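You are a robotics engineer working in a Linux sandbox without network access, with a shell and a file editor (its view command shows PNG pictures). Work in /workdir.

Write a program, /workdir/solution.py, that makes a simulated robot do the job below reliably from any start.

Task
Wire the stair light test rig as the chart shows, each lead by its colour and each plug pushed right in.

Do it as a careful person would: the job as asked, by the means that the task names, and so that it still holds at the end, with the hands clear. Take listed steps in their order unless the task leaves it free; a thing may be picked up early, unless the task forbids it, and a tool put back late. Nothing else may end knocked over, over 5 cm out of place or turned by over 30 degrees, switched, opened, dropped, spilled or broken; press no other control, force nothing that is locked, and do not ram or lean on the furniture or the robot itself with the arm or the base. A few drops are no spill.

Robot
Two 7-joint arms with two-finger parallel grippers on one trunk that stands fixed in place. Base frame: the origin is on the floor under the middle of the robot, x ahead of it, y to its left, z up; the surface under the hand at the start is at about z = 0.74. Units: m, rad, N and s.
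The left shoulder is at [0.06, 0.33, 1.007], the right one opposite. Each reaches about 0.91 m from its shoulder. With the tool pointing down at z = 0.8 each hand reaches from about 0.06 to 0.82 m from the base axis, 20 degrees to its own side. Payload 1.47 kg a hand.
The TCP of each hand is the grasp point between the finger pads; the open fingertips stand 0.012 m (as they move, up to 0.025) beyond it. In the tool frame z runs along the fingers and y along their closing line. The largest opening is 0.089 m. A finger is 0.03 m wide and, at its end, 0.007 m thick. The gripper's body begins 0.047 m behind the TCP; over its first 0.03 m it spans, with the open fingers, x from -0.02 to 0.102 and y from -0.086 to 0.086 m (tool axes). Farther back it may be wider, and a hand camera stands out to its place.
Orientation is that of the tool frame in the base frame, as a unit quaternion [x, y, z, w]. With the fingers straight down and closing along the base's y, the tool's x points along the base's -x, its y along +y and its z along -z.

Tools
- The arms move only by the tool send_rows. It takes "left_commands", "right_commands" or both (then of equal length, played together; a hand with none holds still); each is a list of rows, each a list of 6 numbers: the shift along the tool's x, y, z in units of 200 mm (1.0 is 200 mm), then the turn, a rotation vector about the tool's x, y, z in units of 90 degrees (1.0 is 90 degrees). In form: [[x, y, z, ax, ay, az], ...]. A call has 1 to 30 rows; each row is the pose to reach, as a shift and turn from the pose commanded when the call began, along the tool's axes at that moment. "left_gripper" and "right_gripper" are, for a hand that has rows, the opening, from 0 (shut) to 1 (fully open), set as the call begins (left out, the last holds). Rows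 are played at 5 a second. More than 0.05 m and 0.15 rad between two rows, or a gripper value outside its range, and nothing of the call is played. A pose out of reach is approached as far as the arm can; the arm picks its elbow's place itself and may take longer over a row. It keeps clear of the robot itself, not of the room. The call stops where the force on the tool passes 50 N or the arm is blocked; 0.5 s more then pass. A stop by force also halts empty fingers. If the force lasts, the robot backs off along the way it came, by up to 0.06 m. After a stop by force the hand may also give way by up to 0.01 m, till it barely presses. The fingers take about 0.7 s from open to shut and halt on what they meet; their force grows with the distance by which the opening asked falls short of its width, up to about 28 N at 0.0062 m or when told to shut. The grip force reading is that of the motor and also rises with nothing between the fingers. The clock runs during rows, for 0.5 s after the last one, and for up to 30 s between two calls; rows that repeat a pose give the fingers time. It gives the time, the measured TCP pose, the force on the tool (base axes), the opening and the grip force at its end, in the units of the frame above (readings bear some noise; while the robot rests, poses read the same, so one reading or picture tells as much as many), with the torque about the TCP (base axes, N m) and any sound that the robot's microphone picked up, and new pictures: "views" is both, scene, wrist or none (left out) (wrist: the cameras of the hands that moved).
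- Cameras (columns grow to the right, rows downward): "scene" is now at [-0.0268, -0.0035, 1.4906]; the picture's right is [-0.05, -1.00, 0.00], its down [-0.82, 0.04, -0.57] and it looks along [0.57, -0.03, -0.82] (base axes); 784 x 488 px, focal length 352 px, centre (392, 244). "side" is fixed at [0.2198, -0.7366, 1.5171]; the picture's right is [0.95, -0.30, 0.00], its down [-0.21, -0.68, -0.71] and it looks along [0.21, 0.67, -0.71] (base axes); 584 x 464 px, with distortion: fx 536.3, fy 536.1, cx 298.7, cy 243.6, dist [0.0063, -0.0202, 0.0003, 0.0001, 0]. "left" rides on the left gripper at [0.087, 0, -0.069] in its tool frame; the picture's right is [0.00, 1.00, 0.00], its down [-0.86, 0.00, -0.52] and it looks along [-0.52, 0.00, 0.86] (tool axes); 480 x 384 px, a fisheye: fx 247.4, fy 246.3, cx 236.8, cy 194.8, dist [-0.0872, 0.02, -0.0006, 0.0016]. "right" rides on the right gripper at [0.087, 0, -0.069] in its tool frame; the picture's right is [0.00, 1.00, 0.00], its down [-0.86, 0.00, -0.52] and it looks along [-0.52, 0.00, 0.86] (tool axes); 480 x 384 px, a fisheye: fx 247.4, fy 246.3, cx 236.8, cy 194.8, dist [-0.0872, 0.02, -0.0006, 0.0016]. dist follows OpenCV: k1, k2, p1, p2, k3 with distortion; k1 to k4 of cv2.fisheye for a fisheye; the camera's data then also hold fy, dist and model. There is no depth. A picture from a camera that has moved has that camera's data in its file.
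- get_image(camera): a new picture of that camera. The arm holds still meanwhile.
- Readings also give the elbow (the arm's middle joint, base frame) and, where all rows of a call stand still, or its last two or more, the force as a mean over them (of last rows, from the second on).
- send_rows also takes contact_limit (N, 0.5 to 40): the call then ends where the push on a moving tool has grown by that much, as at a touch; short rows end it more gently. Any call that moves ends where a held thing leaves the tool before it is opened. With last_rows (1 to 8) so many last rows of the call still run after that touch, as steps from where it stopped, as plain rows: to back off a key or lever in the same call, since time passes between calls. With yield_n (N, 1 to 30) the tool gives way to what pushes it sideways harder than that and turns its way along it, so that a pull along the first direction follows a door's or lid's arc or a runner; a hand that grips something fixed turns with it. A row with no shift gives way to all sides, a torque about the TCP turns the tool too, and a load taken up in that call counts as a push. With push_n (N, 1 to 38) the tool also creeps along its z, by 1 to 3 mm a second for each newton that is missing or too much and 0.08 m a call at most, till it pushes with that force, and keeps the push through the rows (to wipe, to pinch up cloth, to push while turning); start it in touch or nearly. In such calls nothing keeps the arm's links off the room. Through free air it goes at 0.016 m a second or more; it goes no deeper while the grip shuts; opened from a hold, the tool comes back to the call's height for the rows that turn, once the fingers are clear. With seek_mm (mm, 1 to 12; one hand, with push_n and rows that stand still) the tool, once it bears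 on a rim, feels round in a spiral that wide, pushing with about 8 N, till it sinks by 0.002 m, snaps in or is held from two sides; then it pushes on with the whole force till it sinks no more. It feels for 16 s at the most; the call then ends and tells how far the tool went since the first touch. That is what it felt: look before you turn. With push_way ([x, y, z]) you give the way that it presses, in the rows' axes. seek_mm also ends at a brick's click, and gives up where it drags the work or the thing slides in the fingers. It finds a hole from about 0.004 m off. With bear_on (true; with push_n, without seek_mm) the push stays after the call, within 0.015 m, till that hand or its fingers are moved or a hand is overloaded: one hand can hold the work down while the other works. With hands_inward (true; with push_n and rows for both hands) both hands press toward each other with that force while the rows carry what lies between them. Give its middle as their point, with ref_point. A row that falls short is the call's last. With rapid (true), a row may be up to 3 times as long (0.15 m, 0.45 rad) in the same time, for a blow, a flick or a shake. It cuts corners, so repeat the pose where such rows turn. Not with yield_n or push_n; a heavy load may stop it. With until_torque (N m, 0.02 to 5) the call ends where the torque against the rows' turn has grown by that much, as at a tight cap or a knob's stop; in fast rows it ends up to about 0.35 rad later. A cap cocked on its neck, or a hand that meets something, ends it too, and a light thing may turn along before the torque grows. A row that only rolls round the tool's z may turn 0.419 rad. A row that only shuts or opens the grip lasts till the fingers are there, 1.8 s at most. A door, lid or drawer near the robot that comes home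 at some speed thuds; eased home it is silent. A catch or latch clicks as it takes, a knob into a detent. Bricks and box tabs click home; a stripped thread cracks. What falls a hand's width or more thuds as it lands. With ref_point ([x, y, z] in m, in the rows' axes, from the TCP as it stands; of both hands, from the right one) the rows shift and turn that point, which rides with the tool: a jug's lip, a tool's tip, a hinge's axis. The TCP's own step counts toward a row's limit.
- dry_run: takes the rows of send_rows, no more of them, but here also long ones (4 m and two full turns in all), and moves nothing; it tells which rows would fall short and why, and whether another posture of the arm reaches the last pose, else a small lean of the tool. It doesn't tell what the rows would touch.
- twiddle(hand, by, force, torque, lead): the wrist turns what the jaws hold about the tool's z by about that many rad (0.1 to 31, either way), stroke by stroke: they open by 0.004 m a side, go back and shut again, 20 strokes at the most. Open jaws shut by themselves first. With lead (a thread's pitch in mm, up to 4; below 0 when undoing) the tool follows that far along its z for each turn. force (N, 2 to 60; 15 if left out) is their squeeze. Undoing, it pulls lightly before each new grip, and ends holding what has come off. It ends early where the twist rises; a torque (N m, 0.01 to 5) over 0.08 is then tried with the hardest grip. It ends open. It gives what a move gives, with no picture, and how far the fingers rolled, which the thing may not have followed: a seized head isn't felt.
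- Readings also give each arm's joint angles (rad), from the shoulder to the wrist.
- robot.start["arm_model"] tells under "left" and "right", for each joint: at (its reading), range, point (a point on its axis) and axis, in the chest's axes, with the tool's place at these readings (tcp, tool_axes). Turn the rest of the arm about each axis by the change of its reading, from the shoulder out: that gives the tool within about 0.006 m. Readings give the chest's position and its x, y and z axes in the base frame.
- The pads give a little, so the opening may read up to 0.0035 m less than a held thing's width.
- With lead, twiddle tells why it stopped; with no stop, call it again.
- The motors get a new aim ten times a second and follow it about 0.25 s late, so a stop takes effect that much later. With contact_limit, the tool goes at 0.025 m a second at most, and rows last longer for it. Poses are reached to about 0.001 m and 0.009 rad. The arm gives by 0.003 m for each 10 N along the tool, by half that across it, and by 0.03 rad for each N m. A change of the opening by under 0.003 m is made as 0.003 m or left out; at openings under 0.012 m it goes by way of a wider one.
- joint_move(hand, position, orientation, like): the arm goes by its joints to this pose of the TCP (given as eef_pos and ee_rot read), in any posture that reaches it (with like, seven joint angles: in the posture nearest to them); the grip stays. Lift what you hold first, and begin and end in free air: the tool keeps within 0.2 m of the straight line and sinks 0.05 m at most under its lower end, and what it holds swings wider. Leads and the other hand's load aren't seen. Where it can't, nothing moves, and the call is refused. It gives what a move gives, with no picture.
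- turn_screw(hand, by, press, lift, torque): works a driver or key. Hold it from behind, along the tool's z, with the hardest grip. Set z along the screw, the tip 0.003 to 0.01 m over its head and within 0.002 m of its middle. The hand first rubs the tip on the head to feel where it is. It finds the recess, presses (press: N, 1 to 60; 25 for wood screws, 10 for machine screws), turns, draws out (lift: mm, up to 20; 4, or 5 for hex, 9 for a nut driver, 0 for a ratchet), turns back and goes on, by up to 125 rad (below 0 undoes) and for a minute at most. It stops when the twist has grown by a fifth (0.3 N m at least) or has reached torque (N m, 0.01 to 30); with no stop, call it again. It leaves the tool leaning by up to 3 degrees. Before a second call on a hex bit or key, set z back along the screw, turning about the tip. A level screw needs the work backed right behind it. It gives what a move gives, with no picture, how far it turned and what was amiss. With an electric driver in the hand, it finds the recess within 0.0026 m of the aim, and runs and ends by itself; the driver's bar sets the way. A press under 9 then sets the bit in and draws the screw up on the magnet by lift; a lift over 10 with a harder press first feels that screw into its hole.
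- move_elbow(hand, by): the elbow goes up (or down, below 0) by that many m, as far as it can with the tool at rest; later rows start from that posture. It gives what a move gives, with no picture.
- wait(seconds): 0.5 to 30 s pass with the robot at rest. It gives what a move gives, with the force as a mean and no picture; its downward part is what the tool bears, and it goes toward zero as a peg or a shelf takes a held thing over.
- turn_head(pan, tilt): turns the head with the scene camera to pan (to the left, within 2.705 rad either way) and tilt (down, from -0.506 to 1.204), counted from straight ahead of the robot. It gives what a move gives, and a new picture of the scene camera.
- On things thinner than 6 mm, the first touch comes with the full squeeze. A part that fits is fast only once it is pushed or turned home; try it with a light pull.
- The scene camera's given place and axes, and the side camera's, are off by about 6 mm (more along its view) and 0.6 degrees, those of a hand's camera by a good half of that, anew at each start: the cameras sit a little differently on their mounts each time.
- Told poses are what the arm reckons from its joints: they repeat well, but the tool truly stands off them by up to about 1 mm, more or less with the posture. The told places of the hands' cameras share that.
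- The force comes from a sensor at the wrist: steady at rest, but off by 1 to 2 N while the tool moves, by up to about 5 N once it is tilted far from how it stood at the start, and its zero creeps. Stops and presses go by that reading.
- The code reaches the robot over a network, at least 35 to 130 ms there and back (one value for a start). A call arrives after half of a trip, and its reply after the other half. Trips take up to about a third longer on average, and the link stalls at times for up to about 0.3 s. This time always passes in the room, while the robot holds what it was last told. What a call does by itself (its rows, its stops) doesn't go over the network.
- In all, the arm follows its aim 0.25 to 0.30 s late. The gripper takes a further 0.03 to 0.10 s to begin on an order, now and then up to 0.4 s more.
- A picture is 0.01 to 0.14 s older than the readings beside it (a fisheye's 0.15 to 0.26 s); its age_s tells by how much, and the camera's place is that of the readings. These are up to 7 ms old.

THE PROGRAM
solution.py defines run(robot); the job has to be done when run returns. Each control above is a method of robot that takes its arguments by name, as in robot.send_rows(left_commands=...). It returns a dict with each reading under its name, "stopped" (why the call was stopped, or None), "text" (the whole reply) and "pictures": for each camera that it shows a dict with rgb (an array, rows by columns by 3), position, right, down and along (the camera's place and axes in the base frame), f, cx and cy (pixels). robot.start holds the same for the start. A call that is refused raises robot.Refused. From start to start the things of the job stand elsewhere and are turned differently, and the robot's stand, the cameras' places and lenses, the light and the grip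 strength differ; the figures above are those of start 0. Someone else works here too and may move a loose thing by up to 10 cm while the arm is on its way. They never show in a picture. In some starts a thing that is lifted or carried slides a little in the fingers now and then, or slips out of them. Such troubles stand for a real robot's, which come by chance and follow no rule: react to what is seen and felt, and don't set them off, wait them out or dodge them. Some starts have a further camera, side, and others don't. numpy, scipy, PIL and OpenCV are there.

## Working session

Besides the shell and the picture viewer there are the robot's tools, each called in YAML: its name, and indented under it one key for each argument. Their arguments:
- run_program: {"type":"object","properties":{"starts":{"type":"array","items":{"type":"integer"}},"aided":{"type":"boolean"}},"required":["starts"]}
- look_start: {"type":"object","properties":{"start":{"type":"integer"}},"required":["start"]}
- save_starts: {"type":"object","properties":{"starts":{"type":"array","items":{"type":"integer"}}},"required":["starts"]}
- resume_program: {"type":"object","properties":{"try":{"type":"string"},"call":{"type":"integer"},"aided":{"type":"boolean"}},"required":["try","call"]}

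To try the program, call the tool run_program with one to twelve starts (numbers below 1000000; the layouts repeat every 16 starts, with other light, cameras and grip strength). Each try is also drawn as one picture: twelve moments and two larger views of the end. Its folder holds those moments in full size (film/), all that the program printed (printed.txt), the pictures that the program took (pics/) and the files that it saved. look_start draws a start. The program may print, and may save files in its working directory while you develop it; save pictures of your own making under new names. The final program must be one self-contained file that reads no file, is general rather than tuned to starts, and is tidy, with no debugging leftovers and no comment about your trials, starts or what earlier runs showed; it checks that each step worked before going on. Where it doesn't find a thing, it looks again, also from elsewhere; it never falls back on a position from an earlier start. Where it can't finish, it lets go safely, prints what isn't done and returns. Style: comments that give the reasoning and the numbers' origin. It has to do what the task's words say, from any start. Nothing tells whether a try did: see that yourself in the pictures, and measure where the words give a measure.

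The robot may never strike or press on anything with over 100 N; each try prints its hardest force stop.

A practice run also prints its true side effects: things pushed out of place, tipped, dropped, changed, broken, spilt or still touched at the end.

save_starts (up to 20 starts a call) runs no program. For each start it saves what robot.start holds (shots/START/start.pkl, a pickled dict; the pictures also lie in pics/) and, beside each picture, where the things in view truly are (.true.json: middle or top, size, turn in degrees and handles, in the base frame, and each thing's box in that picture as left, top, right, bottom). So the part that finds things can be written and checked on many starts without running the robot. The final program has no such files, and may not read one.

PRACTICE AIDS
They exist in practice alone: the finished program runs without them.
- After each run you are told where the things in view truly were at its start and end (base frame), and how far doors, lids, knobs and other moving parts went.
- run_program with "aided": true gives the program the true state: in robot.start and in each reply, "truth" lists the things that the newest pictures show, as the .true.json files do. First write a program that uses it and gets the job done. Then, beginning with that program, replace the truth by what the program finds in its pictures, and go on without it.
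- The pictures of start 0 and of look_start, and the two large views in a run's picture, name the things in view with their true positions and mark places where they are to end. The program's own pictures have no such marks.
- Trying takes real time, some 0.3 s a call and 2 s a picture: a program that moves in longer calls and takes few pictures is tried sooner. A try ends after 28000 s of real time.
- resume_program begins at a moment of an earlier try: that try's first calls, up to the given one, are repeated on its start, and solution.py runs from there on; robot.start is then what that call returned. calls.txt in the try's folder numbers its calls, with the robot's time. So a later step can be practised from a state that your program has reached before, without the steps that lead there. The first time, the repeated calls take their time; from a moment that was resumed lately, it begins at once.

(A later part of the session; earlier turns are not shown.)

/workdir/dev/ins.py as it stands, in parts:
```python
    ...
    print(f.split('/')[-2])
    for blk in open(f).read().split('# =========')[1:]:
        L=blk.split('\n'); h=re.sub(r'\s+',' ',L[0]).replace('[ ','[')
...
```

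run_program:
  starts: [145,152,158,160]
  aided: true

```text
start 145: the program ran to its end; ended at 1817 s after 1024 calls; force stops 0; side effects: none; picture: runs/019_start145/film.png
truly, at the start (base frame, m): red lead middle [0.525, 0.03, 0.751]; red plug middle [0.643, 0.051, 0.755], turned 89.0 degrees; red plug middle [0.643, 0.007, 0.755], turned 89.0 degrees; yellow lead middle [0.528, 0.246, 0.751]; yellow plug middle [0.646, 0.267, 0.755], turned 89.0 degrees; yellow plug middle [0.645, 0.223, 0.755], turned 89.0 degrees; white lead middle [0.52, -0.294, 0.751]; white plug middle [0.639, -0.273, 0.755], turned 89.0 degrees; white plug middle [0.638, -0.317, 0.755], turned 89.0 degrees; blue lead middle [0.523, -0.078, 0.751]; blue plug middle [0.642, -0.057, 0.755], turned 89.0 degrees; blue plug middle [0.641, -0.101, 0.755], turned 89.0 degrees; green lead middle [0.519, -0.402, 0.751]; green plug middle [0.638, -0.381, 0.755], turned 89.0 degrees; green plug middle [0.637, -0.425, 0.755], turned 89.0 degrees; orange lead middle [0.526, 0.138, 0.751]
truly, at the end (base frame, m): red lead middle [0.592, 0.138, 0.77]; red plug middle [0.706, 0.21, 0.79], turned 90.0 degrees; red plug middle [0.703, 0.08, 0.79], turned 89.0 degrees; yellow lead middle [0.614, 0.079, 0.774]; yellow plug middle [0.702, -0.026, 0.79], turned 89.0 degrees; yellow plug middle [0.705, 0.174, 0.79], turned 90.0 degrees; white lead middle [0.482, -0.142, 0.754]; white plug middle [0.59, -0.079, 0.757], turned 73.0 degrees; white plug middle [0.579, -0.266, 0.756], turned 49.0 degrees; blue lead middle [0.605, -0.079, 0.777]; blue plug middle [0.703, 0.044, 0.79], turned 89.0 degrees; blue plug middle [0.699, -0.204, 0.79], turned 91.0 degrees; green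 lead middle [0.608, -0.197, 0.779]; green plug middle [0.699, -0.298, 0.79], turned 89.0 degrees; green plug middle [0.702, -0.098, 0.79], turned 90.0 degrees; orange lead middle [0.613, -0.235, 0.777]
injected drop white [-74.2 -33.1 100.2]
Looking again: the white plug slipped out of the fingers.
Looking again: the right hand's fingers came down on something.
Looking again: the right hand's fingers came down on something.
injected drop white [-94.1  -9.   99.9]
Looking again: the white plug slipped out of the fingers.
Looking again: the right hand's fingers came down on something.
Looking again: the right hand's fingers came down on something.
Looking again: the right hand's fingers came down on something.
Looking again: the right hand's fingers came down on something.
Looking again: the right hand's fingers came down on something.
Looking again: the right hand's fingers came down on something.
Looking again: the right hand's fingers came down on something.
Looking again: the right hand's fingers came down on something.
Looking again: the right hand's fingers came down on something.
Looking again: the right hand's fingers came down on something.
Looking again: the blue plug did not stay in its socket.
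injected drop green [ -79.5 -206.   100.3]
Looking again: the green plug slipped out of the fingers.
Not done: a white plug is missing from socket 3 from the left.
Not done: a white plug is missing from socket 7 from the left.
Not done: a black plug is missing from socket 14 from the left.
11 of 14 plugs are right in.

start 152: the program ran to its end; ended at 1522 s after 907 calls; force stops 0; side effects: none; picture: runs/019_start152/film.png
truly, at the start (base frame, m): red lead middle [0.473, 0.09, 0.751]; red plug middle [0.592, 0.111, 0.755], turned 89.0 degrees; red plug middle [0.591, 0.067, 0.755], turned 89.0 degrees; yellow lead middle [0.476, 0.306, 0.751]; yellow plug middle [0.594, 0.327, 0.755], turned 89.0 degrees; yellow plug middle [0.594, 0.283, 0.755], turned 89.0 degrees; white lead middle [0.469, -0.234, 0.751]; white plug middle [0.588, -0.213, 0.755], turned 89.0 degrees; white plug middle [0.587, -0.257, 0.755], turned 89.0 degrees; blue lead middle [0.471, -0.018, 0.751]; blue plug middle [0.59, 0.003, 0.755], turned 89.0 degrees; blue plug middle [0.59, -0.041, 0.755], turned 89.0 degrees; green lead middle [0.467, -0.342, 0.751]; green plug middle [0.586, -0.321, 0.755], turned 89.0 degrees; green plug middle [0.586, -0.365, 0.755], turned 89.0 degrees; orange lead middle [0.474, 0.198, 0.751]
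truly, at the end (base frame, m): red lead middle [0.55, 0.188, 0.762]; red plug middle [0.654, 0.27, 0.79], turned 90.0 degrees; red plug middle [0.652, 0.14, 0.79], turned 89.0 degrees; yellow lead middle [0.562, 0.138, 0.774]; yellow plug middle [0.651, 0.034, 0.79], turned 89.0 degrees; yellow plug middle [0.653, 0.234, 0.79], turned 89.0 degrees; white lead middle [0.581, 0.138, 0.774]; white plug middle [0.65, -0.002, 0.79], turned 89.0 degrees; white plug middle [0.654, 0.198, 0.79], turned 89.0 degrees; blue lead middle [0.564, -0.035, 0.773]; blue plug middle [0.649, -0.144, 0.79], turned -149.0 degrees; blue plug middle [0.652, 0.104, 0.79], turned -90.0 degrees; green lead middle [0.558, -0.137, 0.774]; green plug middle [0.647, -0.238, 0.79], turned 89.0 degrees; green plug middle [0.651, -0.038, 0.79], turned 89.0 degrees; orange lead middle [0.588, -0.163, 0.778]
injected drop black [-80.5 -99.5 100.3]
Looking again: the black plug slipped out of the fingers.
injected drop orange [-77.9 -29.1  99.1]
Looking again: the orange plug slipped out of the fingers.
Looking again: the right hand's fingers came down on something.
Looking again: the right hand's fingers came down on something.
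Looking again: the orange plug did not stay in its socket.
injected drop blue [-87.3 -25.1 100. ]
Looking again: the blue plug slipped out of the fingers.
14 of 14 plugs are right in.

start 158: the program ran to its end; ended at 1717 s after 1021 calls; force stops 0; side effects: none; picture: runs/019_start158/film.png
truly, at the start (base frame, m): red lead middle [0.489, 0.042, 0.751]; red plug middle [0.608, 0.06, 0.755], turned 88.0 degrees; red plug middle [0.606, 0.016, 0.755], turned 88.0 degrees; yellow lead middle [0.496, 0.258, 0.751]; yellow plug middle [0.615, 0.276, 0.755], turned 88.0 degrees; yellow plug middle [0.613, 0.232, 0.755], turned 88.0 degrees; white lead middle [0.477, -0.282, 0.751]; white plug middle [0.597, -0.263, 0.755], turned 88.0 degrees; white plug middle [0.595, -0.307, 0.755], turned 88.0 degrees; blue lead middle [0.485, -0.066, 0.751]; blue plug middle [0.604, -0.048, 0.755], turned 88.0 degrees; blue plug middle [0.602, -0.092, 0.755], turned 88.0 degrees; green lead middle [0.474, -0.389, 0.751]; green plug middle [0.593, -0.371, 0.755], turned 88.0 degrees; green plug middle [0.592, -0.415, 0.755], turned 88.0 degrees; orange lead middle [0.492, 0.15, 0.751]
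truly, at the end (base frame, m): red lead middle [0.563, 0.145, 0.768]; red plug middle [0.674, 0.218, 0.79], turned 89.0 degrees; red plug middle [0.669, 0.088, 0.79], turned 88.0 degrees; yellow lead middle [0.579, 0.087, 0.775]; yellow plug middle [0.665, -0.017, 0.79], turned 88.0 degrees; yellow plug middle [0.671, 0.182, 0.79], turned 89.0 degrees; white lead middle [0.585, 0.081, 0.774]; white plug middle [0.664, -0.053, 0.79], turned 88.0 degrees; white plug middle [0.67, 0.147, 0.79], turned 88.0 degrees; blue lead middle [0.57, -0.077, 0.772]; blue plug middle [0.667, 0.052, 0.79], turned 88.0 degrees; blue plug middle [0.659, -0.195, 0.79], turned 88.0 degrees; green lead middle [0.574, -0.184, 0.779]; green plug middle [0.656, -0.289, 0.79], turned -93.0 degrees; green plug middle [0.662, -0.089, 0.79], turned -92.0 degrees; orange lead middle [0.572, -0.241, 0.78]
injected drop black [ -82.6 -174.   100. ]
Looking again: the black plug slipped out of the fingers.
injected drop orange [-74.9  12.   99.8]
Looking again: the orange plug slipped out of the fingers.
Looking again: the right hand's fingers came down on something.
Looking again: the right hand's fingers came down on something.
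Looking again: the right hand's fingers came down on something.
injected drop blue [ -74.4 -105.5  100.9]
Looking again: the blue plug slipped out of the fingers.
14 of 14 plugs are right in.

start 160: the program ran to its end; ended at 1343 s after 828 calls; force stops 0; side effects: none; picture: runs/019_start160/film.png
truly, at the start (base frame, m): red lead middle [0.376, 0.028, 0.751]; red plug middle [0.494, 0.05, 0.755], turned 90.0 degrees; red plug middle [0.494, 0.006, 0.755], turned 90.0 degrees; yellow lead middle [0.376, 0.244, 0.751]; yellow plug middle [0.494, 0.266, 0.755], turned 90.0 degrees; yellow plug middle [0.494, 0.222, 0.755], turned 90.0 degrees; white lead middle [0.375, -0.296, 0.751]; white plug middle [0.494, -0.274, 0.755], turned 90.0 degrees; white plug middle [0.494, -0.318, 0.755], turned 90.0 degrees; blue lead middle [0.375, -0.08, 0.751]; blue plug middle [0.494, -0.058, 0.755], turned 90.0 degrees; blue plug middle [0.494, -0.102, 0.755], turned 90.0 degrees; green lead middle [0.375, -0.404, 0.751]; green plug middle [0.494, -0.382, 0.755], turned 90.0 degrees; green plug middle [0.494, -0.426, 0.755], turned 90.0 degrees; orange lead middle [0.376, 0.136, 0.751]
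truly, at the end (base frame, m): red lead middle [0.449, 0.136, 0.763]; red plug middle [0.556, 0.21, 0.79], turned 90.0 degrees; red plug middle [0.556, 0.08, 0.79], turned 90.0 degrees; yellow lead middle [0.466, 0.076, 0.773]; yellow plug middle [0.555, -0.026, 0.79], turned 90.0 degrees; yellow plug middle [0.556, 0.174, 0.79], turned 90.0 degrees; white lead middle [0.48, 0.077, 0.774]; white plug middle [0.555, -0.062, 0.79], turned 89.0 degrees; white plug middle [0.556, 0.138, 0.79], turned 90.0 degrees; blue lead middle [0.465, -0.091, 0.771]; blue plug middle [0.556, 0.044, 0.79], turned 90.0 degrees; blue plug middle [0.556, -0.204, 0.79], turned 90.0 degrees; green lead middle [0.466, -0.198, 0.774]; green plug middle [0.557, -0.298, 0.79], turned 90.0 degrees; green plug middle [0.556, -0.098, 0.79], turned 91.0 degrees; orange lead middle [0.47, -0.231, 0.773]
injected drop black [ -75.5 -245.9  100. ]
Looking again: the black plug slipped out of the fingers.
injected drop orange [-97.3 148.2  99.8]
Looking again: the orange plug slipped out of the fingers.
injected drop blue [ -74.2 -110.7   99.2]
Looking again: the blue plug slipped out of the fingers.
14 of 14 plugs are right in.
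```

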